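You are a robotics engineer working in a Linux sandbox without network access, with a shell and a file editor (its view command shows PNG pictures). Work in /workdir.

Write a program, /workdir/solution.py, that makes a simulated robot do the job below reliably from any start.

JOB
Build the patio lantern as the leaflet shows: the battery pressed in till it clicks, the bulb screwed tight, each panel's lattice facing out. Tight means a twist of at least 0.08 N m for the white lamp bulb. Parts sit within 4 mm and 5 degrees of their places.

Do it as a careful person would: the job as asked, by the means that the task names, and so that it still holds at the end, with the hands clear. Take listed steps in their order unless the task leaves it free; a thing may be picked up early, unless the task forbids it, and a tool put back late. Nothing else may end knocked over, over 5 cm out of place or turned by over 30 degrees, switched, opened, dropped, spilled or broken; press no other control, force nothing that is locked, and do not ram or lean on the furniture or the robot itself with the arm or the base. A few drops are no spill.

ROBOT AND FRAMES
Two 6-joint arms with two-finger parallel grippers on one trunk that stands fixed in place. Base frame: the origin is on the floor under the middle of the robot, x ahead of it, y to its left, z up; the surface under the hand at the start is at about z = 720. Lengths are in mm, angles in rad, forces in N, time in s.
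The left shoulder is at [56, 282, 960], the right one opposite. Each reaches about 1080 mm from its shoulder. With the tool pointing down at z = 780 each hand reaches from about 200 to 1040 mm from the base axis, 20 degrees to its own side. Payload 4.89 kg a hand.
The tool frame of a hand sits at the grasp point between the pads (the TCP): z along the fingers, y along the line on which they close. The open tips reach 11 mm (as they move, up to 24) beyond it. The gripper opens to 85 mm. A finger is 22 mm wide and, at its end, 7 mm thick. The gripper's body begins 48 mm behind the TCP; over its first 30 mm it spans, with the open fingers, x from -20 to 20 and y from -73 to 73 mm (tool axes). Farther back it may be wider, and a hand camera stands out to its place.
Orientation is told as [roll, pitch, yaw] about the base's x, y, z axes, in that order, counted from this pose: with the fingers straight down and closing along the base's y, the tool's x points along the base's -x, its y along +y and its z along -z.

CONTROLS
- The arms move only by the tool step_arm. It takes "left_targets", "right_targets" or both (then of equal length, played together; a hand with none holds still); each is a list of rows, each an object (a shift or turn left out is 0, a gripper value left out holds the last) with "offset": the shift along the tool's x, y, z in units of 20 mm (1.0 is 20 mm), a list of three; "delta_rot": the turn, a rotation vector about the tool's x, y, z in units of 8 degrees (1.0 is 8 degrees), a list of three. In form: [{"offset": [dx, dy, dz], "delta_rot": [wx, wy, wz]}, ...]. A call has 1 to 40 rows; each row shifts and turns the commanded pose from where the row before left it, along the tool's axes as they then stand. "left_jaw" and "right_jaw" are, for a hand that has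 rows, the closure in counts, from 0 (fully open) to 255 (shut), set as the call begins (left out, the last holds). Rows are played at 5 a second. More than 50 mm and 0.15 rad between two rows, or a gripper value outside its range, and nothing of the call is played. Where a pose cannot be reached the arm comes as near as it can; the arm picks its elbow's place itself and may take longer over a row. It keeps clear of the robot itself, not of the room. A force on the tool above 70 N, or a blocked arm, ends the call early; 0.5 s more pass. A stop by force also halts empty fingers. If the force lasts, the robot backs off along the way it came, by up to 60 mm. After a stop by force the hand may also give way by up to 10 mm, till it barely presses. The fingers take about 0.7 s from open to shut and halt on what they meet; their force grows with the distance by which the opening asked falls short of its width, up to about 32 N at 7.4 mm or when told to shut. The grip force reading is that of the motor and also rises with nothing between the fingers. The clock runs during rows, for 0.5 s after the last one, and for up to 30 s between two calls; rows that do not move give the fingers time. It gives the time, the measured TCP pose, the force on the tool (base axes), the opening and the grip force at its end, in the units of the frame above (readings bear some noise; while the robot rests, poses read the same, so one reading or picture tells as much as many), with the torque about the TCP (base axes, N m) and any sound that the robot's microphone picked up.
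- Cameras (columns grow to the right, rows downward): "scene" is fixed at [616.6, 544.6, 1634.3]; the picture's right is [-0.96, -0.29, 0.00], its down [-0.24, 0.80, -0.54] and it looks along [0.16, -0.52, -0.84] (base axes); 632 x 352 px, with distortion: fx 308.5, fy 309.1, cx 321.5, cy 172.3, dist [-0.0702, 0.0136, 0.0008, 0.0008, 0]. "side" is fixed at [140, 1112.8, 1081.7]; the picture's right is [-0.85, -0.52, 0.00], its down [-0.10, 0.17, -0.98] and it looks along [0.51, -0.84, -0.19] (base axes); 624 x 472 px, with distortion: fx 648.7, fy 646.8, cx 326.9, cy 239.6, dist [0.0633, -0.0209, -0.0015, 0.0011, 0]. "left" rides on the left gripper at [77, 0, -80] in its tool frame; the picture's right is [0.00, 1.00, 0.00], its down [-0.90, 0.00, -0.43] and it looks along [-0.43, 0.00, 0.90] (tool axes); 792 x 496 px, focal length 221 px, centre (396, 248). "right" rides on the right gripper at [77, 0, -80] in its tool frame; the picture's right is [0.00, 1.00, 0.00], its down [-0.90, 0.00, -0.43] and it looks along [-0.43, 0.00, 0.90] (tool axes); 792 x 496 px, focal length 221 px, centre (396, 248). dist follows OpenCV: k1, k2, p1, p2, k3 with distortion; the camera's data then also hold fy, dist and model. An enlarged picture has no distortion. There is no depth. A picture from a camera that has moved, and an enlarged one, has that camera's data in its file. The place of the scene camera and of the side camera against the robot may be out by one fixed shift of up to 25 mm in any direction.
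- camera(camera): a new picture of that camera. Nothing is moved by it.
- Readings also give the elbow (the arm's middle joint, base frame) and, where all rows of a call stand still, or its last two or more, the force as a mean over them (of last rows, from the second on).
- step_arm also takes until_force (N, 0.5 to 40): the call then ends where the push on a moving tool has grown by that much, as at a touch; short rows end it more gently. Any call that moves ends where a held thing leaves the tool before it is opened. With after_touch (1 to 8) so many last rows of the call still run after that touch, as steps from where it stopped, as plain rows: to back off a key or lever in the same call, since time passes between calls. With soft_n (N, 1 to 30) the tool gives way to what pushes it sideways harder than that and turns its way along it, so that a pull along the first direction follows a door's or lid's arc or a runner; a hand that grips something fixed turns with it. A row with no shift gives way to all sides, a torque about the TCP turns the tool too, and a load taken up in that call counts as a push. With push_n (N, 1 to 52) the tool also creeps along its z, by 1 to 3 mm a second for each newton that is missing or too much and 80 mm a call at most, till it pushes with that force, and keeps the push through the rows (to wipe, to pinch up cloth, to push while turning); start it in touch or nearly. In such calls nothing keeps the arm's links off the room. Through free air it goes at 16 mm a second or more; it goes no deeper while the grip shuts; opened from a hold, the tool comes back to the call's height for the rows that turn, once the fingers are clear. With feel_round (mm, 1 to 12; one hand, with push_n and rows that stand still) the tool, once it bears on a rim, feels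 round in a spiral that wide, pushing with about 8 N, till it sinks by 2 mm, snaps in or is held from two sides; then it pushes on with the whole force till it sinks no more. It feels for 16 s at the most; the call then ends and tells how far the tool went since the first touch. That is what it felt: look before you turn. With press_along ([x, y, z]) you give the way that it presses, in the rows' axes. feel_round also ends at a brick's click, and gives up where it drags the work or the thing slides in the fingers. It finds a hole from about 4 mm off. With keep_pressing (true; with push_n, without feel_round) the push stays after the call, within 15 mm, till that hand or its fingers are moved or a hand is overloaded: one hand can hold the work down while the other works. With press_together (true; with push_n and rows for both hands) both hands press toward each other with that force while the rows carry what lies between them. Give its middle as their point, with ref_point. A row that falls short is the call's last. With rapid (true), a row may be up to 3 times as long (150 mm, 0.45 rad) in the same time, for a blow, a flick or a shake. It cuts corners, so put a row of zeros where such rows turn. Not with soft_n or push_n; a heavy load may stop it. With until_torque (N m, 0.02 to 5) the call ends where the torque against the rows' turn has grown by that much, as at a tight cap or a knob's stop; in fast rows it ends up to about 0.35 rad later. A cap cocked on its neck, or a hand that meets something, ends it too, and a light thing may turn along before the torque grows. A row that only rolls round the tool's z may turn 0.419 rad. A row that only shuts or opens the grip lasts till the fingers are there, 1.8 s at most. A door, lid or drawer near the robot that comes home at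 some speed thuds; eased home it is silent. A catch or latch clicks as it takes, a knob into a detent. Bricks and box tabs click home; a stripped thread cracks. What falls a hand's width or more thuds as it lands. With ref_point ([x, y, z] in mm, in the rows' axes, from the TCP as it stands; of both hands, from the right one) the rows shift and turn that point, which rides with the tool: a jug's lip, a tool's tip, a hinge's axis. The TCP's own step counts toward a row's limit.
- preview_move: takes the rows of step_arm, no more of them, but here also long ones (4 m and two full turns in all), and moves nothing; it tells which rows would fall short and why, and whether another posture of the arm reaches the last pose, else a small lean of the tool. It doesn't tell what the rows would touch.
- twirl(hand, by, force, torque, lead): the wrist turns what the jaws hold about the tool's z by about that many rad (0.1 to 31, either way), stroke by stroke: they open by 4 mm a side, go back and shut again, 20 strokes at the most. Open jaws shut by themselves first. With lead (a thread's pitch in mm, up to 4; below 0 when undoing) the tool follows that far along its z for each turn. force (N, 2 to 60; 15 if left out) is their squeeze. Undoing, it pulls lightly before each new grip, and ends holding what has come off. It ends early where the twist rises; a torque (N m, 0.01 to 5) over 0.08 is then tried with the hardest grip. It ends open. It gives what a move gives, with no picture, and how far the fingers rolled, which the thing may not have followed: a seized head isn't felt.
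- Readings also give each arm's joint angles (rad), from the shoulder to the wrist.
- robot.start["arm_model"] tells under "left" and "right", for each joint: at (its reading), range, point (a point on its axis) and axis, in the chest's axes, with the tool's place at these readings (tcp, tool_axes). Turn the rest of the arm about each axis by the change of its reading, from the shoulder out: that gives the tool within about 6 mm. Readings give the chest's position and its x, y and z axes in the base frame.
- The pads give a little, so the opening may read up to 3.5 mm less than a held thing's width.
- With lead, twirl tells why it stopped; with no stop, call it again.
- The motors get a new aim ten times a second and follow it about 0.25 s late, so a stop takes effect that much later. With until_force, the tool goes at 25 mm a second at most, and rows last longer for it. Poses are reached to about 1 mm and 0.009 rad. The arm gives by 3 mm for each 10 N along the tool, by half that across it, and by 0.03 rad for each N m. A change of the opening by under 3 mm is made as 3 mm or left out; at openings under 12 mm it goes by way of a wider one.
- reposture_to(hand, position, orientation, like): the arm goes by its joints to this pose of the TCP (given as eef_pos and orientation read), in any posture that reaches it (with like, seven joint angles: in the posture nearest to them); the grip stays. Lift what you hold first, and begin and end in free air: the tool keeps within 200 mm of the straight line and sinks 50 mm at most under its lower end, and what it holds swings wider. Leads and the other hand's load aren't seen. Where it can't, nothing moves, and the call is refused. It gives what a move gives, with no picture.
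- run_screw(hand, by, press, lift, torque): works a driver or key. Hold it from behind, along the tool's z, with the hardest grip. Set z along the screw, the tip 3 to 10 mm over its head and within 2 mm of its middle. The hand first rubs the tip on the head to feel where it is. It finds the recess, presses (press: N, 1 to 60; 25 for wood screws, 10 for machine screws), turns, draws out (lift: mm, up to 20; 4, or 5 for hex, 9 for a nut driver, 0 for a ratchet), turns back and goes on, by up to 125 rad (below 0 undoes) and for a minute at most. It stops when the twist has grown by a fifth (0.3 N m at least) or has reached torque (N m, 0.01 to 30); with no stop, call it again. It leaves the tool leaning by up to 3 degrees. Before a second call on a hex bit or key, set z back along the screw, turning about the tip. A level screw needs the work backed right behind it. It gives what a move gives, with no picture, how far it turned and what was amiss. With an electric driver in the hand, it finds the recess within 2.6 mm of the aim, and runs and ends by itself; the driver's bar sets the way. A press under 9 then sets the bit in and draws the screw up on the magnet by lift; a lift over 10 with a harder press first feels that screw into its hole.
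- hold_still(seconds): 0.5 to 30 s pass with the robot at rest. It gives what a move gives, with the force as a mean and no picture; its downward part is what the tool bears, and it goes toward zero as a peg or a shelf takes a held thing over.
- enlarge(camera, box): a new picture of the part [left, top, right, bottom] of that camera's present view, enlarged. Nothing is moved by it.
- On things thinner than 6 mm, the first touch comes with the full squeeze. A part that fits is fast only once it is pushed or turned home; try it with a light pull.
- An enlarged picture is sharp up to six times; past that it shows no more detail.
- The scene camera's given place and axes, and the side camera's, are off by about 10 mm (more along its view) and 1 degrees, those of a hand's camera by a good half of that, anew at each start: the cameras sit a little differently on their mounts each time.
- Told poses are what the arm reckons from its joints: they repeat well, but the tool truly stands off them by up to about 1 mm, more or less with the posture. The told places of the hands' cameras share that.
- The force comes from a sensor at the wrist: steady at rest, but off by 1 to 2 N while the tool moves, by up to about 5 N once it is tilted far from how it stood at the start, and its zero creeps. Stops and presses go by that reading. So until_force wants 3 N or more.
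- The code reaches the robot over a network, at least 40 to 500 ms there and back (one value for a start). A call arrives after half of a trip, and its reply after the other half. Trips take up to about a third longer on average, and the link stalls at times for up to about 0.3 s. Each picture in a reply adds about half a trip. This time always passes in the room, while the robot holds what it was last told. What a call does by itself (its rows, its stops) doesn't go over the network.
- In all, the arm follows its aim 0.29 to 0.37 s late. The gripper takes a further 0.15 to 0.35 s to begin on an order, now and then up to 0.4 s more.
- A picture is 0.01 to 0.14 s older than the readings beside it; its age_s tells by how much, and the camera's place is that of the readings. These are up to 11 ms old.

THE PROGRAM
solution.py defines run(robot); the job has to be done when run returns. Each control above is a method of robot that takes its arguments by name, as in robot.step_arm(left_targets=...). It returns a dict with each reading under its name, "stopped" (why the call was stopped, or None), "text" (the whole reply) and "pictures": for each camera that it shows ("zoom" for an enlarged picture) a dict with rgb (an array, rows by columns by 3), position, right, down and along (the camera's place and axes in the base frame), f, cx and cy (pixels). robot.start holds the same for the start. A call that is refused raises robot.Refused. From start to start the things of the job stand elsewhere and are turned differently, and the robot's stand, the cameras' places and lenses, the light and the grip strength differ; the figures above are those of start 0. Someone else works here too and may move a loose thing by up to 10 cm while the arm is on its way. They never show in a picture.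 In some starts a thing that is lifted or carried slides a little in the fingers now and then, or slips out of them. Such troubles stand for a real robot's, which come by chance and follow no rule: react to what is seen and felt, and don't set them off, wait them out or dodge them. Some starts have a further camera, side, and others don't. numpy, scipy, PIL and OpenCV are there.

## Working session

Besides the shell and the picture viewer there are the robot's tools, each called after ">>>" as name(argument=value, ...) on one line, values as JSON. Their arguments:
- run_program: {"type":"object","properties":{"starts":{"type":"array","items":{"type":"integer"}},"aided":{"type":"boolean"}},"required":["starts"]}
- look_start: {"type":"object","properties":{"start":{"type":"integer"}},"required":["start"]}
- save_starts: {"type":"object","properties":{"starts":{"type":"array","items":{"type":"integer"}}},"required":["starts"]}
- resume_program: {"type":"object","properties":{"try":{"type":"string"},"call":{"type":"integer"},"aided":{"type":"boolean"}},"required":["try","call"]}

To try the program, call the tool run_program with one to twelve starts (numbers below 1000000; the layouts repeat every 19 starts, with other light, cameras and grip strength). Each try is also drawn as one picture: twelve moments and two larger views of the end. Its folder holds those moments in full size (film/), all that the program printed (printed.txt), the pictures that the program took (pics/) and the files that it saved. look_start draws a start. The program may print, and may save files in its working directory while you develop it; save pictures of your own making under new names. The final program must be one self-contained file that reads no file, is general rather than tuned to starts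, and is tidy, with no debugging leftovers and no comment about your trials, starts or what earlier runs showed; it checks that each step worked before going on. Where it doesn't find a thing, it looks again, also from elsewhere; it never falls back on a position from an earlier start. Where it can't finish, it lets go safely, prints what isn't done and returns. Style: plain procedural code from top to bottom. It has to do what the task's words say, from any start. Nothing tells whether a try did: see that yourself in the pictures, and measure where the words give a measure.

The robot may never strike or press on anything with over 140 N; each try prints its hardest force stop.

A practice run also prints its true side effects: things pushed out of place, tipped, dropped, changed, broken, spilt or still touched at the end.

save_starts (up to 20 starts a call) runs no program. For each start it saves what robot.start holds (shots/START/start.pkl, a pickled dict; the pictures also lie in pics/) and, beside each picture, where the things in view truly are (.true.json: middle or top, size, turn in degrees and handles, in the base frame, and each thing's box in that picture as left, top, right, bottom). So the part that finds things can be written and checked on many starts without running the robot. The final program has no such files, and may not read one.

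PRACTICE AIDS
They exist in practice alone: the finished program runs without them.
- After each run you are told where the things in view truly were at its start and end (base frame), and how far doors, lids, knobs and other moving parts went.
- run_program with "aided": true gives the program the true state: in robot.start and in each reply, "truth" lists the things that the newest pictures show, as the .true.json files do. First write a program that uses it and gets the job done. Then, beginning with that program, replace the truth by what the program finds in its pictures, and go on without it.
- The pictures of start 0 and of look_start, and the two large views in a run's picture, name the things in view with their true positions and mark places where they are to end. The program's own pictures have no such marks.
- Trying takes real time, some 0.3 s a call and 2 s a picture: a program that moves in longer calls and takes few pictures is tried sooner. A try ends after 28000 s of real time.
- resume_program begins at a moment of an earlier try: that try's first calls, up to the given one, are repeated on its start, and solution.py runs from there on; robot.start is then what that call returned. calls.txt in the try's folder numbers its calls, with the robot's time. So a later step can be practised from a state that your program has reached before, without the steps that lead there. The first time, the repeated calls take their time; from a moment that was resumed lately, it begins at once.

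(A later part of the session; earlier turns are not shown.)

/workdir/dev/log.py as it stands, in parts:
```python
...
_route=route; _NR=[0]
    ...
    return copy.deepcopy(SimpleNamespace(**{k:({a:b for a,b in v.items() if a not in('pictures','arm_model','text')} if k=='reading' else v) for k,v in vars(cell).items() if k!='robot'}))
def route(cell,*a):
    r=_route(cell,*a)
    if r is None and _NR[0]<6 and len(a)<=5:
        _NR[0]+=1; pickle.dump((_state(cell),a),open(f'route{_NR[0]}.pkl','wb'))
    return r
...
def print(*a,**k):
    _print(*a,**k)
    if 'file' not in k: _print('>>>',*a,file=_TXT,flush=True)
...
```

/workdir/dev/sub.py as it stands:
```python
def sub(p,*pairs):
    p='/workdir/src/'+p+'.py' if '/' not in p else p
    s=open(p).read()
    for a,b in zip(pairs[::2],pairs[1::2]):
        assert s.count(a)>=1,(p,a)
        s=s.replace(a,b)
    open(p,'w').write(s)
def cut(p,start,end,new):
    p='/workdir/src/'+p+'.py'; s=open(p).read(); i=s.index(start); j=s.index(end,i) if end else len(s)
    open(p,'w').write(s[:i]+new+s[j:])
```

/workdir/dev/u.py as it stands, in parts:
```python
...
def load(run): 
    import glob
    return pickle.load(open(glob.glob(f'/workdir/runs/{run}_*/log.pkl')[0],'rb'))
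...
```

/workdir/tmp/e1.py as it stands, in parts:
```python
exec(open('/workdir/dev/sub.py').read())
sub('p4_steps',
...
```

>>> run_program(starts=[13,14,15,16,17,18,7,0,20,21,22,23], aided=true)

```text
start 13: the program crashed; ended at 208 s after 66 calls; force stops 0; side effects: lantern lamp is still touched; picture: runs/019_start13/film.png
truly, at the start (base frame, mm): lantern base middle [829.0, -26.0, 743.0], turned -118.0 degrees; grooved post middle [975.0, -198.0, 808.0], turned -117.0 degrees; grooved post middle [947.0, -254.0, 808.0], turned -117.0 degrees; grooved post middle [918.0, -309.0, 808.0], turned -117.0 degrees; grooved post middle [890.0, -364.0, 808.0], turned -117.0 degrees; lattice panel middle [890.0, 353.0, 797.0], turned -12.0 degrees; lattice panel middle [877.0, 295.0, 797.0], turned -12.0 degrees; lattice panel middle [865.0, 236.0, 797.0], turned -12.0 degrees; lattice panel middle [852.0, 177.0, 797.0], turned -12.0 degrees; lantern roof middle [726.0, -271.0, 748.0], turned -97.0 degrees; green battery pack middle [669.0, 293.0, 731.0], turned 101.0 degrees; white lamp bulb middle [643.0, 117.0, 738.0], turned -135.0 degrees; panel holder middle [872.0, 269.0, 734.0], turned -12.0 degrees; post holder middle [933.0, -281.0, 737.0], turned -27.0 degrees
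truly, at the end (base frame, mm): lantern base middle [829.0, -26.0, 743.0], turned -118.0 degrees; grooved post middle [975.0, -198.0, 808.0], turned -117.0 degrees; grooved post middle [947.0, -254.0, 808.0], turned -117.0 degrees; grooved post middle [918.0, -309.0, 808.0], turned -117.0 degrees; grooved post middle [890.0, -364.0, 808.0], turned -117.0 degrees; lattice panel middle [890.0, 353.0, 797.0], turned -12.0 degrees; lattice panel middle [877.0, 295.0, 797.0], turned -12.0 degrees; lattice panel middle [865.0, 236.0, 797.0], turned -12.0 degrees; lattice panel middle [852.0, 177.0, 797.0], turned -12.0 degrees; lantern roof middle [726.0, -271.0, 748.0], turned -97.0 degrees; green battery pack middle [669.0, 293.0, 731.0], turned 101.0 degrees; white lamp bulb middle [642.0, 116.0, 788.0], turned -135.0 degrees; panel holder middle [872.0, 269.0, 734.0], turned -12.0 degrees
Traceback (most recent call last):
  File "solution.py", line 1994, in run
    try: _run(_Spy(robot))
         ~~~~^^^^^^^^^^^^^
  File "solution.py", line 1933, in run
    place_base(cell)
    ~~~~~~~~~~^^^^^^
  File "solution.py", line 1706, in place_base
    stand_up(cell, thing)
    ~~~~~~~~^^^^^^^^^^^^^
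  File "solution.py", line 1490, in stand_up
    if thing.pose[2, 2] > -0.95 and transfer(cell, thing, grips, table_goal(cell, thing, frame(), 35)):
                                    ~~~~~~~~^^^^^^^^^^^^^^^^^^^^^^^^^^^^^^^^^^^^^^^^^^^^^^^^^^^^^^^^^^
  File "solution.py", line 1482, in transfer
    (stow if goal.on else set_down)(cell, plan[0], thing, goal)
    ~~~~~~~~~~~~~~~~~~~~~~~~~~~~~~~^^^^^^^^^^^^^^^^^^^^^^^^^^^^
  File "solution.py", line 1466, in set_down
    target = goal.poses[carry(cell, hand, thing, goal)]
                        ~~~~~^^^^^^^^^^^^^^^^^^^^^^^^^
  File "solution.py", line 1427, in carry
    if np.isfinite(costs[i]) and route(cell, hand, cell.aim[hand], end, grip.width, load, other_arm=False):
                                 ~~~~~^^^^^^^^^^^^^^^^^^^^^^^^^^^^^^^^^^^^^^^^^^^^^^^^^^^^^^^^^^^^^^^^^^^^
TypeError: route() got an unexpected keyword argument 'other_arm'

start 14: the program crashed; ended at 188 s after 64 calls; force stops 0; side effects: lantern battery is still touched; picture: runs/019_start14/film.png
truly, at the start (base frame, mm): lantern base middle [696.0, 22.0, 743.0], turned -13.0 degrees; grooved post middle [800.0, -166.0, 808.0], turned -110.0 degrees; grooved post middle [778.0, -224.0, 808.0], turned -110.0 degrees; grooved post middle [757.0, -282.0, 808.0], turned -110.0 degrees; grooved post middle [735.0, -340.0, 808.0], turned -110.0 degrees; lattice panel middle [768.0, 385.0, 797.0], turned -20.0 degrees; lattice panel middle [748.0, 329.0, 797.0], turned -20.0 degrees; lattice panel middle [728.0, 272.0, 797.0], turned -20.0 degrees; lattice panel middle [708.0, 216.0, 797.0], turned -20.0 degrees; lantern roof middle [559.0, -254.0, 748.0], turned 125.0 degrees; green battery pack middle [540.0, 300.0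, 731.0], turned 87.0 degrees; white lamp bulb middle [529.0, 416.0, 738.0], turned -81.0 degrees; post holder middle [767.0, -253.0, 737.0], turned -20.0 degrees; panel holder middle [739.0, 304.0, 734.0], turned -20.0 degrees
truly, at the end (base frame, mm): lantern base middle [696.0, 22.0, 743.0], turned -13.0 degrees; grooved post middle [800.0, -166.0, 808.0], turned -110.0 degrees; grooved post middle [778.0, -224.0, 808.0], turned -110.0 degrees; grooved post middle [757.0, -282.0, 808.0], turned -110.0 degrees; grooved post middle [735.0, -340.0, 808.0], turned -110.0 degrees; lattice panel middle [768.0, 385.0, 797.0], turned -20.0 degrees; lattice panel middle [748.0, 329.0, 797.0], turned -20.0 degrees; lattice panel middle [728.0, 272.0, 797.0], turned -20.0 degrees; lattice panel middle [708.0, 216.0, 797.0], turned -20.0 degrees; lantern roof middle [559.0, -254.0, 748.0], turned 125.0 degrees; green battery pack middle [540.0, 301.0, 781.0], turned 88.0 degrees; white lamp bulb middle [529.0, 416.0, 738.0], turned -81.0 degrees; panel holder middle [739.0, 304.0, 734.0], turned -20.0 degrees
Traceback (most recent call last):
  File "solution.py", line 1994, in run
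    try: _run(_Spy(robot))
         ~~~~^^^^^^^^^^^^^
  File "solution.py", line 1934, in run
    install(cell, undone(cell)[0])
    ~~~~~~~^^^^^^^^^^^^^^^^^^^^^^^
  File "solution.py", line 1837, in install
    (recover_panel if kind == 'panel' else stand_up)(cell, thing)
    ~~~~~~~~~~~~~~~~~~~~~~~~~~~~~~~~~~~~~~~~~~~~~~~~^^^^^^^^^^^^^
  File "solution.py", line 1498, in stand_up
    if not transfer(cell, thing, side_grips(thing, (0, 12, -12, 24, -24, 36, -36, -48), QUARTERS), goal):
           ~~~~~~~~^^^^^^^^^^^^^^^^^^^^^^^^^^^^^^^^^^^^^^^^^^^^^^^^^^^^^^^^^^^^^^^^^^^^^^^^^^^^^^^^^^^^^
  File "solution.py", line 1482, in transfer
    (stow if goal.on else set_down)(cell, plan[0], thing, goal)
    ~~~~~~~~~~~~~~~~~~~~~~~~~~~~~~~^^^^^^^^^^^^^^^^^^^^^^^^^^^^
  File "solution.py", line 1466, in set_down
    target = goal.poses[carry(cell, hand, thing, goal)]
                        ~~~~~^^^^^^^^^^^^^^^^^^^^^^^^^
  File "solution.py", line 1427, in carry
    if np.isfinite(costs[i]) and route(cell, hand, cell.aim[hand], end, grip.width, load, other_arm=False):
                                 ~~~~~^^^^^^^^^^^^^^^^^^^^^^^^^^^^^^^^^^^^^^^^^^^^^^^^^^^^^^^^^^^^^^^^^^^^
TypeError: route() got an unexpected keyword argument 'other_arm'

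start 15: the program crashed; ended at 184 s after 61 calls; force stops 0; side effects: lantern lamp is still touched; picture: runs/019_start15/film.png
truly, at the start (base frame, mm): lantern base middle [772.0, -74.0, 743.0], turned -172.0 degrees; grooved post middle [850.0, -278.0, 808.0], turned -88.0 degrees; grooved post middle [853.0, -339.0, 808.0], turned -88.0 degrees; grooved post middle [855.0, -401.0, 808.0], turned -88.0 degrees; grooved post middle [858.0, -463.0, 808.0], turned -88.0 degrees; lattice panel middle [893.0, 249.0, 797.0], turned -30.0 degrees; lattice panel middle [863.0, 197.0, 797.0], turned -30.0 degrees; lattice panel middle [833.0, 145.0, 797.0], turned -30.0 degrees; lattice panel middle [804.0, 93.0, 797.0], turned -30.0 degrees; lantern roof middle [632.0, -320.0, 748.0], turned 177.0 degrees; green battery pack middle [576.0, 217.0, 731.0], turned 93.0 degrees; white lamp bulb middle [637.0, -106.0, 738.0], turned -10.0 degrees; panel holder middle [850.0, 175.0, 734.0], turned -30.0 degrees; post holder middle [854.0, -370.0, 737.0], turned 2.0 degrees
truly, at the end (base frame, mm): lantern base middle [772.0, -74.0, 743.0], turned -172.0 degrees; grooved post middle [850.0, -278.0, 808.0], turned -88.0 degrees; grooved post middle [853.0, -339.0, 808.0], turned -88.0 degrees; grooved post middle [855.0, -401.0, 808.0], turned -88.0 degrees; grooved post middle [858.0, -463.0, 808.0], turned -88.0 degrees; lattice panel middle [893.0, 249.0, 797.0], turned -30.0 degrees; lattice panel middle [863.0, 197.0, 797.0], turned -30.0 degrees; lattice panel middle [833.0, 145.0, 797.0], turned -30.0 degrees; lattice panel middle [804.0, 93.0, 797.0], turned -30.0 degrees; lantern roof middle [632.0, -320.0, 748.0], turned 177.0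 degrees; green battery pack middle [576.0, 217.0, 731.0], turned 93.0 degrees; white lamp bulb middle [636.0, -107.0, 788.0], turned 55.0 degrees; panel holder middle [850.0, 175.0, 734.0], turned -30.0 degrees; post holder middle [854.0, -370.0, 737.0], turned 2.0 degrees; leaflet middle [1082.0, -91.0, 853.0], turned -90.0 degrees
Traceback (most recent call last):
  File "solution.py", line 1994, in run
    try: _run(_Spy(robot))
         ~~~~^^^^^^^^^^^^^
  File "solution.py", line 1933, in run
    place_base(cell)
    ~~~~~~~~~~^^^^^^
  File "solution.py", line 1706, in place_base
    stand_up(cell, thing)
    ~~~~~~~~^^^^^^^^^^^^^
  File "solution.py", line 1490, in stand_up
    if thing.pose[2, 2] > -0.95 and transfer(cell, thing, grips, table_goal(cell, thing, frame(), 35)):
                                    ~~~~~~~~^^^^^^^^^^^^^^^^^^^^^^^^^^^^^^^^^^^^^^^^^^^^^^^^^^^^^^^^^^
  File "solution.py", line 1482, in transfer
    (stow if goal.on else set_down)(cell, plan[0], thing, goal)
    ~~~~~~~~~~~~~~~~~~~~~~~~~~~~~~~^^^^^^^^^^^^^^^^^^^^^^^^^^^^
  File "solution.py", line 1466, in set_down
    target = goal.poses[carry(cell, hand, thing, goal)]
                        ~~~~~^^^^^^^^^^^^^^^^^^^^^^^^^
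  File "solution.py", line 1427, in carry
    if np.isfinite(costs[i]) and route(cell, hand, cell.aim[hand], end, grip.width, load, other_arm=False):
                                 ~~~~~^^^^^^^^^^^^^^^^^^^^^^^^^^^^^^^^^^^^^^^^^^^^^^^^^^^^^^^^^^^^^^^^^^^^
TypeError: route() got an unexpected keyword argument 'other_arm'

start 16: the program crashed; ended at 178 s after 61 calls; force stops 0; side effects: lantern lamp is still touched; picture: runs/019_start16/film.png
truly, at the start (base frame, mm): lantern base middle [804.0, -84.0, 743.0], turned -87.0 degrees; grooved post middle [971.0, -249.0, 808.0], turned -109.0 degrees; grooved post middle [950.0, -308.0, 808.0], turned -109.0 degrees; grooved post middle [930.0, -366.0, 808.0], turned -109.0 degrees; grooved post middle [910.0, -425.0, 808.0], turned -109.0 degrees; lattice panel middle [823.0, 275.0, 797.0], turned 19.0 degrees; lattice panel middle [843.0, 219.0, 797.0], turned 19.0 degrees; lattice panel middle [863.0, 162.0, 797.0], turned 19.0 degrees; lattice panel middle [883.0, 105.0, 797.0], turned 19.0 degrees; lantern roof middle [739.0, -356.0, 748.0], turned 93.0 degrees; green battery pack middle [701.0, 144.0, 731.0], turned 107.0 degrees; white lamp bulb middle [602.0, 16.0, 738.0], turned 154.0 degrees; panel holder middle [851.0, 194.0, 734.0], turned 19.0 degrees; post holder middle [940.0, -337.0, 737.0], turned -19.0 degrees
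truly, at the end (base frame, mm): lantern base middle [804.0, -84.0, 743.0], turned -87.0 degrees; grooved post middle [971.0, -249.0, 808.0], turned -109.0 degrees; grooved post middle [950.0, -308.0, 808.0], turned -109.0 degrees; grooved post middle [930.0, -366.0, 808.0], turned -109.0 degrees; grooved post middle [910.0, -425.0, 808.0], turned -109.0 degrees; lattice panel middle [823.0, 275.0, 797.0], turned 19.0 degrees; lattice panel middle [843.0, 219.0, 797.0], turned 19.0 degrees; lattice panel middle [863.0, 162.0, 797.0], turned 19.0 degrees; lattice panel middle [883.0, 105.0, 797.0], turned 19.0 degrees; lantern roof middle [739.0, -356.0, 748.0], turned 93.0 degrees; green battery pack middle [701.0, 144.0, 731.0], turned 107.0 degrees; white lamp bulb middle [603.0, 15.0, 788.0], turned 150.0 degrees; panel holder middle [851.0, 194.0, 734.0], turned 19.0 degrees
Traceback (most recent call last):
  File "solution.py", line 1994, in run
    try: _run(_Spy(robot))
         ~~~~^^^^^^^^^^^^^
  File "solution.py", line 1933, in run
    place_base(cell)
    ~~~~~~~~~~^^^^^^
  File "solution.py", line 1706, in place_base
    stand_up(cell, thing)
    ~~~~~~~~^^^^^^^^^^^^^
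  File "solution.py", line 1490, in stand_up
    if thing.pose[2, 2] > -0.95 and transfer(cell, thing, grips, table_goal(cell, thing, frame(), 35)):
                                    ~~~~~~~~^^^^^^^^^^^^^^^^^^^^^^^^^^^^^^^^^^^^^^^^^^^^^^^^^^^^^^^^^^
  File "solution.py", line 1482, in transfer
    (stow if goal.on else set_down)(cell, plan[0], thing, goal)
    ~~~~~~~~~~~~~~~~~~~~~~~~~~~~~~~^^^^^^^^^^^^^^^^^^^^^^^^^^^^
  File "solution.py", line 1466, in set_down
    target = goal.poses[carry(cell, hand, thing, goal)]
                        ~~~~~^^^^^^^^^^^^^^^^^^^^^^^^^
  File "solution.py", line 1427, in carry
    if np.isfinite(costs[i]) and route(cell, hand, cell.aim[hand], end, grip.width, load, other_arm=False):
                                 ~~~~~^^^^^^^^^^^^^^^^^^^^^^^^^^^^^^^^^^^^^^^^^^^^^^^^^^^^^^^^^^^^^^^^^^^^
TypeError: route() got an unexpected keyword argument 'other_arm'

start 17: the program crashed; ended at 180 s after 63 calls; force stops 0; side effects: lantern lamp is still touched; picture: runs/019_start17/film.png
truly, at the start (base frame, mm): lantern base middle [845.0, -20.0, 743.0], turned -6.0 degrees; grooved post middle [891.0, -185.0, 808.0], turned -70.0 degrees; grooved post middle [913.0, -243.0, 808.0], turned -70.0 degrees; grooved post middle [934.0, -301.0, 808.0], turned -70.0 degrees; grooved post middle [956.0, -360.0, 808.0], turned -70.0 degrees; lattice panel middle [878.0, 394.0, 797.0], turned -15.0 degrees; lattice panel middle [863.0, 336.0, 797.0], turned -15.0 degrees; lattice panel middle [847.0, 278.0, 797.0], turned -15.0 degrees; lattice panel middle [831.0, 221.0, 797.0], turned -15.0 degrees; lantern roof middle [704.0, -333.0, 748.0], turned 24.0 degrees; green battery pack middle [623.0, 161.0, 731.0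], turned 1.0 degrees; white lamp bulb middle [631.0, 57.0, 738.0], turned 129.0 degrees; post holder middle [923.0, -272.0, 737.0], turned 20.0 degrees
truly, at the end (base frame, mm): lantern base middle [845.0, -20.0, 743.0], turned -6.0 degrees; grooved post middle [891.0, -185.0, 808.0], turned -70.0 degrees; grooved post middle [913.0, -243.0, 808.0], turned -70.0 degrees; grooved post middle [934.0, -301.0, 808.0], turned -70.0 degrees; grooved post middle [956.0, -360.0, 808.0], turned -70.0 degrees; lattice panel middle [878.0, 394.0, 797.0], turned -15.0 degrees; lattice panel middle [863.0, 336.0, 797.0], turned -15.0 degrees; lattice panel middle [847.0, 278.0, 797.0], turned -15.0 degrees; lattice panel middle [831.0, 221.0, 797.0], turned -15.0 degrees; lantern roof middle [704.0, -333.0, 748.0], turned 24.0 degrees; green battery pack middle [623.0, 161.0, 731.0], turned 1.0 degrees; white lamp bulb middle [631.0, 57.0, 788.0], turned 132.0 degrees; panel holder middle [856.0, 311.0, 734.0], turned -15.0 degrees; post holder middle [923.0, -272.0, 737.0], turned 20.0 degrees
Traceback (most recent call last):
  File "solution.py", line 1994, in run
    try: _run(_Spy(robot))
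         ~~~~^^^^^^^^^^^^^
  File "solution.py", line 1933, in run
    place_base(cell)
    ~~~~~~~~~~^^^^^^
  File "solution.py", line 1706, in place_base
    stand_up(cell, thing)
    ~~~~~~~~^^^^^^^^^^^^^
  File "solution.py", line 1490, in stand_up
    if thing.pose[2, 2] > -0.95 and transfer(cell, thing, grips, table_goal(cell, thing, frame(), 35)):
                                    ~~~~~~~~^^^^^^^^^^^^^^^^^^^^^^^^^^^^^^^^^^^^^^^^^^^^^^^^^^^^^^^^^^
  File "solution.py", line 1482, in transfer
    (stow if goal.on else set_down)(cell, plan[0], thing, goal)
    ~~~~~~~~~~~~~~~~~~~~~~~~~~~~~~~^^^^^^^^^^^^^^^^^^^^^^^^^^^^
  File "solution.py", line 1466, in set_down
    target = goal.poses[carry(cell, hand, thing, goal)]
                        ~~~~~^^^^^^^^^^^^^^^^^^^^^^^^^
  File "solution.py", line 1427, in carry
    if np.isfinite(costs[i]) and route(cell, hand, cell.aim[hand], end, grip.width, load, other_arm=False):
                                 ~~~~~^^^^^^^^^^^^^^^^^^^^^^^^^^^^^^^^^^^^^^^^^^^^^^^^^^^^^^^^^^^^^^^^^^^^
TypeError: route() got an unexpected keyword argument 'other_arm'

start 18: the program crashed; ended at 196 s after 64 calls; force stops 0; side effects: lantern battery is still touched; picture: runs/019_start18/film.png
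truly, at the start (base frame, mm): lantern base middle [790.0, 2.0, 743.0], turned -155.0 degrees; grooved post middle [852.0, -229.0, 808.0], turned -64.0 degrees; grooved post middle [879.0, -284.0, 808.0], turned -64.0 degrees; grooved post middle [906.0, -340.0, 808.0], turned -64.0 degrees; grooved post middle [933.0, -396.0, 808.0], turned -64.0 degrees; lattice panel middle [834.0, 370.0, 797.0], turned 11.0 degrees; lattice panel middle [846.0, 311.0, 797.0], turned 11.0 degrees; lattice panel middle [857.0, 252.0, 797.0], turned 11.0 degrees; lattice panel middle [868.0, 193.0, 797.0], turned 11.0 degrees; lantern roof middle [683.0, -308.0, 748.0], turned -109.0 degrees; green battery pack middle [621.0, 231.0, 731.0], turned 156.0 degrees; white lamp bulb middle [622.0, 18.0, 738.0], turned -150.0 degrees; panel holder middle [851.0, 286.0, 734.0], turned 11.0 degrees; post holder middle [893.0, -312.0, 737.0], turned 26.0 degrees
truly, at the end (base frame, mm): lantern base middle [790.0, 2.0, 743.0], turned -155.0 degrees; grooved post middle [852.0, -229.0, 808.0], turned -64.0 degrees; grooved post middle [879.0, -284.0, 808.0], turned -64.0 degrees; grooved post middle [906.0, -340.0, 808.0], turned -64.0 degrees; grooved post middle [933.0, -396.0, 808.0], turned -64.0 degrees; lattice panel middle [834.0, 370.0, 797.0], turned 11.0 degrees; lattice panel middle [846.0, 311.0, 797.0], turned 11.0 degrees; lattice panel middle [857.0, 252.0, 797.0], turned 11.0 degrees; lattice panel middle [868.0, 193.0, 797.0], turned 11.0 degrees; lantern roof middle [683.0, -308.0, 748.0], turned -109.0 degrees; green battery pack middle [621.0, 231.0, 781.0], turned 156.0 degrees; white lamp bulb middle [622.0, 18.0, 738.0], turned -150.0 degrees; panel holder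 middle [851.0, 286.0, 734.0], turned 11.0 degrees
Traceback (most recent call last):
  File "solution.py", line 1994, in run
    try: _run(_Spy(robot))
         ~~~~^^^^^^^^^^^^^
  File "solution.py", line 1934, in run
    install(cell, undone(cell)[0])
    ~~~~~~~^^^^^^^^^^^^^^^^^^^^^^^
  File "solution.py", line 1837, in install
    (recover_panel if kind == 'panel' else stand_up)(cell, thing)
    ~~~~~~~~~~~~~~~~~~~~~~~~~~~~~~~~~~~~~~~~~~~~~~~~^^^^^^^^^^^^^
  File "solution.py", line 1490, in stand_up
    if thing.pose[2, 2] > -0.95 and transfer(cell, thing, grips, table_goal(cell, thing, frame(), 35)):
                                    ~~~~~~~~^^^^^^^^^^^^^^^^^^^^^^^^^^^^^^^^^^^^^^^^^^^^^^^^^^^^^^^^^^
  File "solution.py", line 1482, in transfer
    (stow if goal.on else set_down)(cell, plan[0], thing, goal)
    ~~~~~~~~~~~~~~~~~~~~~~~~~~~~~~~^^^^^^^^^^^^^^^^^^^^^^^^^^^^
  File "solution.py", line 1466, in set_down
    target = goal.poses[carry(cell, hand, thing, goal)]
                        ~~~~~^^^^^^^^^^^^^^^^^^^^^^^^^
  File "solution.py", line 1427, in carry
    if np.isfinite(costs[i]) and route(cell, hand, cell.aim[hand], end, grip.width, load, other_arm=False):
                                 ~~~~~^^^^^^^^^^^^^^^^^^^^^^^^^^^^^^^^^^^^^^^^^^^^^^^^^^^^^^^^^^^^^^^^^^^^
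TypeError: route() got an unexpected keyword argument 'other_arm'

start 7: the program crashed; ended at 232 s after 88 calls; force stops 0; side effects: lantern battery is still touched; picture: runs/019_start7/film.png
truly, at the start (base frame, mm): lantern base middle [799.0, 32.0, 743.0], turned 75.0 degrees; grooved post middle [793.0, -128.0, 808.0], turned -89.0 degrees; grooved post middle [795.0, -190.0, 808.0], turned -89.0 degrees; grooved post middle [796.0, -252.0, 808.0], turned -89.0 degrees; grooved post middle [798.0, -314.0, 808.0], turned -89.0 degrees; lattice panel middle [727.0, 389.0, 797.0], turned 15.0 degrees; lattice panel middle [743.0, 331.0, 797.0], turned 15.0 degrees; lattice panel middle [758.0, 273.0, 797.0], turned 15.0 degrees; lattice panel middle [774.0, 215.0, 797.0], turned 15.0 degrees; lantern roof middle [636.0, -300.0, 748.0], turned -103.0 degrees; green battery pack middle [579.0, 300.0, 731.0], turned -33.0 degrees; white lamp bulb middle [582.0, 420.0, 738.0], turned 61.0 degrees; post holder middle [796.0, -221.0, 737.0], turned 1.0 degrees; panel holder middle [749.0, 306.0, 734.0], turned 15.0 degrees
truly, at the end (base frame, mm): lantern base middle [725.0, 33.0, 743.0], turned 89.0 degrees; grooved post middle [793.0, -128.0, 808.0], turned -89.0 degrees; grooved post middle [795.0, -190.0, 808.0], turned -89.0 degrees; grooved post middle [796.0, -252.0, 808.0], turned -89.0 degrees; grooved post middle [798.0, -314.0, 808.0], turned -89.0 degrees; lattice panel middle [727.0, 389.0, 797.0], turned 15.0 degrees; lattice panel middle [743.0, 331.0, 797.0], turned 15.0 degrees; lattice panel middle [758.0, 273.0, 797.0], turned 15.0 degrees; lattice panel middle [774.0, 215.0, 797.0], turned 15.0 degrees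; lantern roof middle [636.0, -300.0, 748.0], turned -103.0 degrees; green battery pack middle [579.0, 300.0, 781.0], turned -33.0 degrees; white lamp bulb middle [582.0, 420.0, 738.0], turned 61.0 degrees; panel holder middle [749.0, 306.0, 734.0], turned 15.0 degrees
Setback: the base is not where it was.
Traceback (most recent call last):
  File "solution.py", line 1994, in run
    try: _run(_Spy(robot))
         ~~~~^^^^^^^^^^^^^
  File "solution.py", line 1934, in run
    install(cell, undone(cell)[0])
    ~~~~~~~^^^^^^^^^^^^^^^^^^^^^^^
  File "solution.py", line 1837, in install
    (recover_panel if kind == 'panel' else stand_up)(cell, thing)
    ~~~~~~~~~~~~~~~~~~~~~~~~~~~~~~~~~~~~~~~~~~~~~~~~^^^^^^^^^^^^^
  File "solution.py", line 1490, in stand_up
    if thing.pose[2, 2] > -0.95 and transfer(cell, thing, grips, table_goal(cell, thing, frame(), 35)):
                                    ~~~~~~~~^^^^^^^^^^^^^^^^^^^^^^^^^^^^^^^^^^^^^^^^^^^^^^^^^^^^^^^^^^
  File "solution.py", line 1482, in transfer
    (stow if goal.on else set_down)(cell, plan[0], thing, goal)
    ~~~~~~~~~~~~~~~~~~~~~~~~~~~~~~~^^^^^^^^^^^^^^^^^^^^^^^^^^^^
  File "solution.py", line 1466, in set_down
    target = goal.poses[carry(cell, hand, thing, goal)]
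                        ~~~~~^^^^^^^^^^^^^^^^^^^^^^^^^
  File "solution.py", line 1427, in carry
    if np.isfinite(costs[i]) and route(cell, hand, cell.aim[hand], end, grip.width, load, other_arm=False):
                                 ~~~~~^^^^^^^^^^^^^^^^^^^^^^^^^^^^^^^^^^^^^^^^^^^^^^^^^^^^^^^^^^^^^^^^^^^^
TypeError: route() got an unexpected keyword argument 'other_arm'

start 0: the program crashed; ended at 211 s after 77 calls; force stops 0; side effects: lantern battery is still touched; picture: runs/019_start0/film.png
truly, at the start (base frame, mm): lantern base middle [859.0, 39.0, 743.0], turned -154.0 degrees; grooved post middle [924.0, -146.0, 808.0], turned -98.0 degrees; grooved post middle [915.0, -208.0, 808.0], turned -98.0 degrees; grooved post middle [906.0, -269.0, 808.0], turned -98.0 degrees; grooved post middle [897.0, -330.0, 808.0], turned -98.0 degrees; lattice panel middle [929.0, 429.0, 797.0], turned -21.0 degrees; lattice panel middle [908.0, 373.0, 797.0], turned -21.0 degrees; lattice panel middle [886.0, 316.0, 797.0], turned -21.0 degrees; lattice panel middle [865.0, 260.0, 797.0], turned -21.0 degrees; lantern roof middle [689.0, -293.0, 748.0], turned 5.0 degrees; green battery pack middle [652.0, 397.0, 731.0], turned 61.0 degrees; white lamp bulb middle [627.0, 47.0, 738.0], turned -59.0 degrees; post holder middle [910.0, -238.0, 737.0], turned -8.0 degrees; panel holder middle [898.0, 348.0, 734.0], turned -21.0 degrees
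truly, at the end (base frame, mm): lantern base middle [787.0, 84.0, 743.0], turned -152.0 degrees; grooved post middle [924.0, -146.0, 808.0], turned -98.0 degrees; grooved post middle [915.0, -208.0, 808.0], turned -98.0 degrees; grooved post middle [906.0, -269.0, 808.0], turned -98.0 degrees; grooved post middle [897.0, -330.0, 808.0], turned -98.0 degrees; lattice panel middle [929.0, 429.0, 797.0], turned -21.0 degrees; lattice panel middle [908.0, 373.0, 797.0], turned -21.0 degrees; lattice panel middle [886.0, 316.0, 797.0], turned -21.0 degrees; lattice panel middle [865.0, 260.0, 797.0], turned -21.0 degrees; lantern roof middle [689.0, -293.0, 748.0], turned 5.0 degrees; green battery pack middle [651.0, 396.0, 782.0], turned 61.0 degrees; white lamp bulb middle [627.0, 47.0, 738.0], turned -59.0 degrees; panel holder middle [898.0, 348.0, 734.0], turned -21.0 degrees
Traceback (most recent call last):
  File "solution.py", line 1994, in run
    try: _run(_Spy(robot))
         ~~~~^^^^^^^^^^^^^
  File "solution.py", line 1934, in run
    install(cell, undone(cell)[0])
    ~~~~~~~^^^^^^^^^^^^^^^^^^^^^^^
  File "solution.py", line 1837, in install
    (recover_panel if kind == 'panel' else stand_up)(cell, thing)
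    ~~~~~~~~~~~~~~~~~~~~~~~~~~~~~~~~~~~~~~~~~~~~~~~~^^^^^^^^^^^^^
  File "solution.py", line 1490, in stand_up
    if thing.pose[2, 2] > -0.95 and transfer(cell, thing, grips, table_goal(cell, thing, frame(), 35)):
                                    ~~~~~~~~^^^^^^^^^^^^^^^^^^^^^^^^^^^^^^^^^^^^^^^^^^^^^^^^^^^^^^^^^^
  File "solution.py", line 1482, in transfer
    (stow if goal.on else set_down)(cell, plan[0], thing, goal)
    ~~~~~~~~~~~~~~~~~~~~~~~~~~~~~~~^^^^^^^^^^^^^^^^^^^^^^^^^^^^
  File "solution.py", line 1466, in set_down
    target = goal.poses[carry(cell, hand, thing, goal)]
                        ~~~~~^^^^^^^^^^^^^^^^^^^^^^^^^
  File "solution.py", line 1427, in carry
    if np.isfinite(costs[i]) and route(cell, hand, cell.aim[hand], end, grip.width, load, other_arm=False):
                                 ~~~~~^^^^^^^^^^^^^^^^^^^^^^^^^^^^^^^^^^^^^^^^^^^^^^^^^^^^^^^^^^^^^^^^^^^^
TypeError: route() got an unexpected keyword argument 'other_arm'

start 20: the program crashed; ended at 187 s after 64 calls; force stops 0; side effects: lantern battery is still touched; picture: runs/019_start20/film.png
truly, at the start (base frame, mm): lantern base middle [711.0, 26.0, 743.0], turned 26.0 degrees; grooved post middle [888.0, -105.0, 808.0], turned -85.0 degrees; grooved post middle [894.0, -166.0, 808.0], turned -85.0 degrees; grooved post middle [899.0, -228.0, 808.0], turned -85.0 degrees; grooved post middle [905.0, -290.0, 808.0], turned -85.0 degrees; lattice panel middle [912.0, 309.0, 797.0], turned 0.0 degrees; lattice panel middle [912.0, 249.0, 797.0], turned 0.0 degrees; lattice panel middle [911.0, 189.0, 797.0], turned 0.0 degrees; lattice panel middle [911.0, 129.0, 797.0], turned 0.0 degrees; lantern roof middle [707.0, -349.0, 748.0], turned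 106.0 degrees; green battery pack middle [661.0, 282.0, 731.0], turned -152.0 degrees; white lamp bulb middle [767.0, 482.0, 738.0], turned 110.0 degrees; post holder middle [897.0, -197.0, 737.0], turned 5.0 degrees; panel holder middle [911.0, 223.0, 734.0], turned 0.0 degrees
truly, at the end (base frame, mm): lantern base middle [711.0, 26.0, 743.0], turned 26.0 degrees; grooved post middle [888.0, -105.0, 808.0], turned -85.0 degrees; grooved post middle [894.0, -166.0, 808.0], turned -85.0 degrees; grooved post middle [899.0, -228.0, 808.0], turned -85.0 degrees; grooved post middle [905.0, -290.0, 808.0], turned -85.0 degrees; lattice panel middle [912.0, 309.0, 797.0], turned 0.0 degrees; lattice panel middle [912.0, 249.0, 797.0], turned 0.0 degrees; lattice panel middle [911.0, 189.0, 797.0], turned 0.0 degrees; lattice panel middle [911.0, 129.0, 797.0], turned 0.0 degrees; lantern roof middle [707.0, -349.0, 748.0], turned 106.0 degrees; green battery pack middle [662.0, 282.0, 781.0], turned -152.0 degrees; white lamp bulb middle [767.0, 482.0, 738.0], turned 110.0 degrees; panel holder middle [911.0, 223.0, 734.0], turned 0.0 degrees
Traceback (most recent call last):
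  File "solution.py", line 1994, in run
    try: _run(_Spy(robot))
         ~~~~^^^^^^^^^^^^^
  File "solution.py", line 1934, in run
    install(cell, undone(cell)[0])
    ~~~~~~~^^^^^^^^^^^^^^^^^^^^^^^
  File "solution.py", line 1837, in install
    (recover_panel if kind == 'panel' else stand_up)(cell, thing)
    ~~~~~~~~~~~~~~~~~~~~~~~~~~~~~~~~~~~~~~~~~~~~~~~~^^^^^^^^^^^^^
  File "solution.py", line 1490, in stand_up
    if thing.pose[2, 2] > -0.95 and transfer(cell, thing, grips, table_goal(cell, thing, frame(), 35)):
                                    ~~~~~~~~^^^^^^^^^^^^^^^^^^^^^^^^^^^^^^^^^^^^^^^^^^^^^^^^^^^^^^^^^^
  File "solution.py", line 1482, in transfer
    (stow if goal.on else set_down)(cell, plan[0], thing, goal)
    ~~~~~~~~~~~~~~~~~~~~~~~~~~~~~~~^^^^^^^^^^^^^^^^^^^^^^^^^^^^
  File "solution.py", line 1466, in set_down
    target = goal.poses[carry(cell, hand, thing, goal)]
                        ~~~~~^^^^^^^^^^^^^^^^^^^^^^^^^
  File "solution.py", line 1427, in carry
    if np.isfinite(costs[i]) and route(cell, hand, cell.aim[hand], end, grip.width, load, other_arm=False):
                                 ~~~~~^^^^^^^^^^^^^^^^^^^^^^^^^^^^^^^^^^^^^^^^^^^^^^^^^^^^^^^^^^^^^^^^^^^^
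TypeError: route() got an unexpected keyword argument 'other_arm'

start 21: the program crashed; ended at 207 s after 64 calls; force stops 0; side effects: lantern battery is still touched; picture: runs/019_start21/film.png
truly, at the start (base frame, mm): lantern base middle [770.0, 17.0, 743.0], turned -91.0 degrees; grooved post middle [926.0, -168.0, 808.0], turned -83.0 degrees; grooved post middle [934.0, -230.0, 808.0], turned -83.0 degrees; grooved post middle [942.0, -291.0, 808.0], turned -83.0 degrees; grooved post middle [950.0, -353.0, 808.0], turned -83.0 degrees; lattice panel middle [908.0, 364.0, 797.0], turned -21.0 degrees; lattice panel middle [886.0, 308.0, 797.0], turned -21.0 degrees; lattice panel middle [864.0, 252.0, 797.0], turned -21.0 degrees; lattice panel middle [842.0, 196.0, 797.0], turned -21.0 degrees; lantern roof middle [742.0, -308.0, 748.0], turned -60.0 degrees; green battery pack middle [626.0, -42.0, 731.0], turned -123.0 degrees; white lamp bulb middle [928.0, 35.0, 738.0], turned -106.0 degrees
truly, at the end (base frame, mm): lantern base middle [770.0, 17.0, 743.0], turned -91.0 degrees; grooved post middle [926.0, -168.0, 808.0], turned -83.0 degrees; grooved post middle [934.0, -230.0, 808.0], turned -83.0 degrees; grooved post middle [942.0, -291.0, 808.0], turned -83.0 degrees; grooved post middle [950.0, -353.0, 808.0], turned -83.0 degrees; lattice panel middle [908.0, 364.0, 797.0], turned -21.0 degrees; lattice panel middle [886.0, 308.0, 797.0], turned -21.0 degrees; lattice panel middle [864.0, 252.0, 797.0], turned -21.0 degrees; lattice panel middle [842.0, 196.0, 797.0], turned -21.0 degrees; lantern roof middle [742.0, -308.0, 748.0], turned -60.0 degrees; green battery pack middle [626.0, -42.0, 781.0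], turned -122.0 degrees; white lamp bulb middle [928.0, 35.0, 738.0], turned -106.0 degrees; post holder middle [938.0, -261.0, 737.0], turned 7.0 degrees; panel holder middle [877.0, 284.0, 734.0], turned -21.0 degrees
Traceback (most recent call last):
  File "solution.py", line 1994, in run
    try: _run(_Spy(robot))
         ~~~~^^^^^^^^^^^^^
  File "solution.py", line 1933, in run
    place_base(cell)
    ~~~~~~~~~~^^^^^^
  File "solution.py", line 1706, in place_base
    stand_up(cell, thing)
    ~~~~~~~~^^^^^^^^^^^^^
  File "solution.py", line 1490, in stand_up
    if thing.pose[2, 2] > -0.95 and transfer(cell, thing, grips, table_goal(cell, thing, frame(), 35)):
                                    ~~~~~~~~^^^^^^^^^^^^^^^^^^^^^^^^^^^^^^^^^^^^^^^^^^^^^^^^^^^^^^^^^^
  File "solution.py", line 1482, in transfer
    (stow if goal.on else set_down)(cell, plan[0], thing, goal)
    ~~~~~~~~~~~~~~~~~~~~~~~~~~~~~~~^^^^^^^^^^^^^^^^^^^^^^^^^^^^
  File "solution.py", line 1466, in set_down
    target = goal.poses[carry(cell, hand, thing, goal)]
                        ~~~~~^^^^^^^^^^^^^^^^^^^^^^^^^
  File "solution.py", line 1427, in carry
    if np.isfinite(costs[i]) and route(cell, hand, cell.aim[hand], end, grip.width, load, other_arm=False):
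                                 ~~~~~^^^^^^^^^^^^^^^^^^^^^^^^^^^^^^^^^^^^^^^^^^^^^^^^^^^^^^^^^^^^^^^^^^^^
TypeError: route() got an unexpected keyword argument 'other_arm'

start 22: the program crashed; ended at 249 s after 81 calls; force stops 0; side effects: lantern battery is still touched; picture: runs/019_start22/film.png
truly, at the start (base frame, mm): lantern base middle [754.0, 47.0, 743.0], turned 86.0 degrees; grooved post middle [857.0, -158.0, 808.0], turned -81.0 degrees; grooved post middle [867.0, -220.0, 808.0], turned -81.0 degrees; grooved post middle [876.0, -281.0, 808.0], turned -81.0 degrees; grooved post middle [885.0, -342.0, 808.0], turned -81.0 degrees; lattice panel middle [880.0, 432.0, 797.0], turned -4.0 degrees; lattice panel middle [876.0, 372.0, 797.0], turned -4.0 degrees; lattice panel middle [872.0, 312.0, 797.0], turned -4.0 degrees; lattice panel middle [868.0, 252.0, 797.0], turned -4.0 degrees; lantern roof middle [675.0, -254.0, 748.0], turned -112.0 degrees; green battery pack middle [705.0, 482.0, 731.0], turned -21.0 degrees; white lamp bulb middle [745.0, 398.0, 738.0], turned -50.0 degrees; post holder middle [871.0, -250.0, 737.0], turned 9.0 degrees
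truly, at the end (base frame, mm): lantern base middle [754.0, 34.0, 743.0], turned 89.0 degrees; grooved post middle [857.0, -158.0, 808.0], turned -81.0 degrees; grooved post middle [867.0, -220.0, 808.0], turned -81.0 degrees; grooved post middle [876.0, -281.0, 808.0], turned -81.0 degrees; grooved post middle [885.0, -342.0, 808.0], turned -81.0 degrees; lattice panel middle [880.0, 432.0, 797.0], turned -4.0 degrees; lattice panel middle [876.0, 372.0, 797.0], turned -4.0 degrees; lattice panel middle [872.0, 312.0, 797.0], turned -4.0 degrees; lattice panel middle [868.0, 252.0, 797.0], turned -4.0 degrees; lantern roof middle [675.0, -254.0, 748.0], turned -112.0 degrees; green battery pack middle [703.0, 482.0, 781.0], turned -21.0 degrees; white lamp bulb middle [745.0, 398.0, 738.0], turned -50.0 degrees; panel holder middle [874.0, 346.0, 734.0], turned -4.0 degrees
Traceback (most recent call last):
  File "solution.py", line 1994, in run
    try: _run(_Spy(robot))
         ~~~~^^^^^^^^^^^^^
  File "solution.py", line 1934, in run
    install(cell, undone(cell)[0])
    ~~~~~~~^^^^^^^^^^^^^^^^^^^^^^^
  File "solution.py", line 1837, in install
    (recover_panel if kind == 'panel' else stand_up)(cell, thing)
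    ~~~~~~~~~~~~~~~~~~~~~~~~~~~~~~~~~~~~~~~~~~~~~~~~^^^^^^^^^^^^^
  File "solution.py", line 1490, in stand_up
    if thing.pose[2, 2] > -0.95 and transfer(cell, thing, grips, table_goal(cell, thing, frame(), 35)):
                                    ~~~~~~~~^^^^^^^^^^^^^^^^^^^^^^^^^^^^^^^^^^^^^^^^^^^^^^^^^^^^^^^^^^
  File "solution.py", line 1482, in transfer
    (stow if goal.on else set_down)(cell, plan[0], thing, goal)
    ~~~~~~~~~~~~~~~~~~~~~~~~~~~~~~~^^^^^^^^^^^^^^^^^^^^^^^^^^^^
  File "solution.py", line 1466, in set_down
    target = goal.poses[carry(cell, hand, thing, goal)]
                        ~~~~~^^^^^^^^^^^^^^^^^^^^^^^^^
  File "solution.py", line 1427, in carry
    if np.isfinite(costs[i]) and route(cell, hand, cell.aim[hand], end, grip.width, load, other_arm=False):
                                 ~~~~~^^^^^^^^^^^^^^^^^^^^^^^^^^^^^^^^^^^^^^^^^^^^^^^^^^^^^^^^^^^^^^^^^^^^
TypeError: route() got an unexpected keyword argument 'other_arm'

start 23: the program crashed; ended at 190 s after 63 calls; force stops 0; side effects: lantern lamp is still touched; picture: runs/019_start23/film.png
truly, at the start (base frame, mm): lantern base middle [738.0, -57.0, 743.0], turned -50.0 degrees; grooved post middle [854.0, -225.0, 808.0], turned -96.0 degrees; grooved post middle [847.0, -286.0, 808.0], turned -96.0 degrees; grooved post middle [840.0, -348.0, 808.0], turned -96.0 degrees; grooved post middle [833.0, -410.0, 808.0], turned -96.0 degrees; lattice panel middle [764.0, 353.0, 797.0], turned -22.0 degrees; lattice panel middle [741.0, 297.0, 797.0], turned -22.0 degrees; lattice panel middle [719.0, 242.0, 797.0], turned -22.0 degrees; lattice panel middle [696.0, 186.0, 797.0], turned -22.0 degrees; lantern roof middle [666.0, -390.0, 748.0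], turned -28.0 degrees; green battery pack middle [561.0, 281.0, 731.0], turned -29.0 degrees; white lamp bulb middle [683.0, 104.0, 738.0], turned 72.0 degrees; post holder middle [843.0, -317.0, 737.0], turned -6.0 degrees; panel holder middle [731.0, 273.0, 734.0], turned -22.0 degrees
truly, at the end (base frame, mm): lantern base middle [738.0, -57.0, 743.0], turned -50.0 degrees; grooved post middle [854.0, -225.0, 808.0], turned -96.0 degrees; grooved post middle [847.0, -286.0, 808.0], turned -96.0 degrees; grooved post middle [840.0, -348.0, 808.0], turned -96.0 degrees; grooved post middle [833.0, -410.0, 808.0], turned -96.0 degrees; lattice panel middle [764.0, 353.0, 797.0], turned -22.0 degrees; lattice panel middle [741.0, 297.0, 797.0], turned -22.0 degrees; lattice panel middle [719.0, 242.0, 797.0], turned -22.0 degrees; lattice panel middle [696.0, 186.0, 797.0], turned -22.0 degrees; lantern roof middle [666.0, -390.0, 748.0], turned -28.0 degrees; green battery pack middle [561.0, 281.0, 731.0], turned -29.0 degrees; white lamp bulb middle [683.0, 105.0, 788.0], turned 74.0 degrees; panel holder middle [731.0, 273.0, 734.0], turned -22.0 degrees
Traceback (most recent call last):
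  File "solution.py", line 1994, in run
    try: _run(_Spy(robot))
         ~~~~^^^^^^^^^^^^^
  File "solution.py", line 1933, in run
    place_base(cell)
    ~~~~~~~~~~^^^^^^
  File "solution.py", line 1706, in place_base
    stand_up(cell, thing)
    ~~~~~~~~^^^^^^^^^^^^^
  File "solution.py", line 1490, in stand_up
    if thing.pose[2, 2] > -0.95 and transfer(cell, thing, grips, table_goal(cell, thing, frame(), 35)):
                                    ~~~~~~~~^^^^^^^^^^^^^^^^^^^^^^^^^^^^^^^^^^^^^^^^^^^^^^^^^^^^^^^^^^
  File "solution.py", line 1482, in transfer
    (stow if goal.on else set_down)(cell, plan[0], thing, goal)
    ~~~~~~~~~~~~~~~~~~~~~~~~~~~~~~~^^^^^^^^^^^^^^^^^^^^^^^^^^^^
  File "solution.py", line 1466, in set_down
    target = goal.poses[carry(cell, hand, thing, goal)]
                        ~~~~~^^^^^^^^^^^^^^^^^^^^^^^^^
  File "solution.py", line 1427, in carry
    if np.isfinite(costs[i]) and route(cell, hand, cell.aim[hand], end, grip.width, load, other_arm=False):
                                 ~~~~~^^^^^^^^^^^^^^^^^^^^^^^^^^^^^^^^^^^^^^^^^^^^^^^^^^^^^^^^^^^^^^^^^^^^
TypeError: route() got an unexpected keyword argument 'other_arm'
```

```bash
cd /workdir && python3 - <<'EOF'
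exec(open('/workdir/dev/sub.py').read())
sub('/workdir/dev/log.py',"def route(cell,*a):\n    r=_route(cell,*a)\n    if r is None and _NR[0]<6 and len(a)<=5:","def route(cell,*a,**k):\n    r=_route(cell,*a,**k)\n    if r is None and _NR[0]<6 and len(a)<=5 and not k:")
EOF
ls shots | head -30 | tr '\n' ' '; ls shots/0 shots/0/pics; python3 -c "
import json,glob
d=json.load(open(glob.glob('/workdir/shots/0/pics/*scene*.true.json')[0]))
for t in (d if isinstance(d,list) else d['things']): print({k:v for k,v in t.items() if k!='box'})" | cut -c1-220 | awk 'NR<3||NR>8'; grep -h "  table" runs/01[789]_*/trace.txt | awk 'NR%2==0' | head -3 | cut -c1-200
```

```text
0 1 10 11 12 13 14 15 16 17 18 2 3 4 5 6 7 8 9 shots/0:
pics
start.pkl

shots/0/pics:
000_left.json
000_left.png
000_left.true.json
000_right.json
000_right.png
000_right.true.json
000_scene.json
000_scene.png
000_scene.true.json
000_side.json
000_side.png
000_side.true.json
{'name': 'lantern base', 'centre': [859.0, 39.0, 743.0], 'size': [164.0, 164.0, 47.0], 'yaw': -154.0, 'tilt': 0, 'foot_top_z': [720.0, 767.0]}
{'name': 'grooved post', 'centre': [924.0, -146.0, 808.0], 'size': [20.0, 20.0, 156.0], 'yaw': -98.0, 'tilt': 0, 'foot_top_z': [730.0, 886.0]}
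{'name': 'lattice panel', 'centre': [865.0, 260.0, 797.0], 'size': [103.0, 4.0, 139.0], 'yaw': -21.0, 'tilt': 3, 'foot_top_z': [728.0, 867.0]}
{'name': 'lantern roof', 'centre': [689.0, -293.0, 748.0], 'size': [166.0, 166.0, 56.0], 'yaw': 5.0, 'tilt': 0, 'foot_top_z': [720.0, 776.0]}
{'name': 'green battery pack', 'centre': [652.0, 397.0, 731.0], 'size': [60.0, 22.0, 36.0], 'yaw': 61.0, 'tilt': 90, 'foot_top_z': [720.0, 742.0]}
{'name': 'white lamp bulb', 'centre': [627.0, 47.0, 738.0], 'size': [36.0, 36.0, 74.0], 'yaw': -59.0, 'tilt': 90, 'foot_top_z': [720.0, 756.0]}
{'name': 'post holder', 'centre': [910.0, -238.0, 737.0], 'size': [70.0, 250.0, 34.0], 'yaw': -8.0, 'tilt': 0, 'foot_top_z': [720.0, 754.0]}
{'name': 'panel holder', 'centre': [898.0, 348.0, 734.0], 'size': [132.0, 240.0, 28.0], 'yaw': -21.0, 'tilt': 0, 'foot_top_z': [720.0, 748.0]}
      table [[558.0, 274.0], [564.0, -575.0], [855.0, -581.0], [1257.0, -575.0], [1263.0, -383.0], [1257.0, 652.0], [1239.0, 673.0], [1191.0, 676.0], [624.0, 679.0], [561.0, 670.0]]
      table [[558.0, 364.0], [564.0, -623.0], [912.0, -626.0], [1155.0, -623.0], [1248.0, -617.0], [1257.0, -608.0], [1260.0, -290.0], [1233.0, 628.0], [561.0, 628.0]]
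      table [[513.0, 577.0], [513.0, -671.0], [843.0, -677.0], [1200.0, -671.0], [1206.0, -410.0], [1185.0, 571.0]]
```

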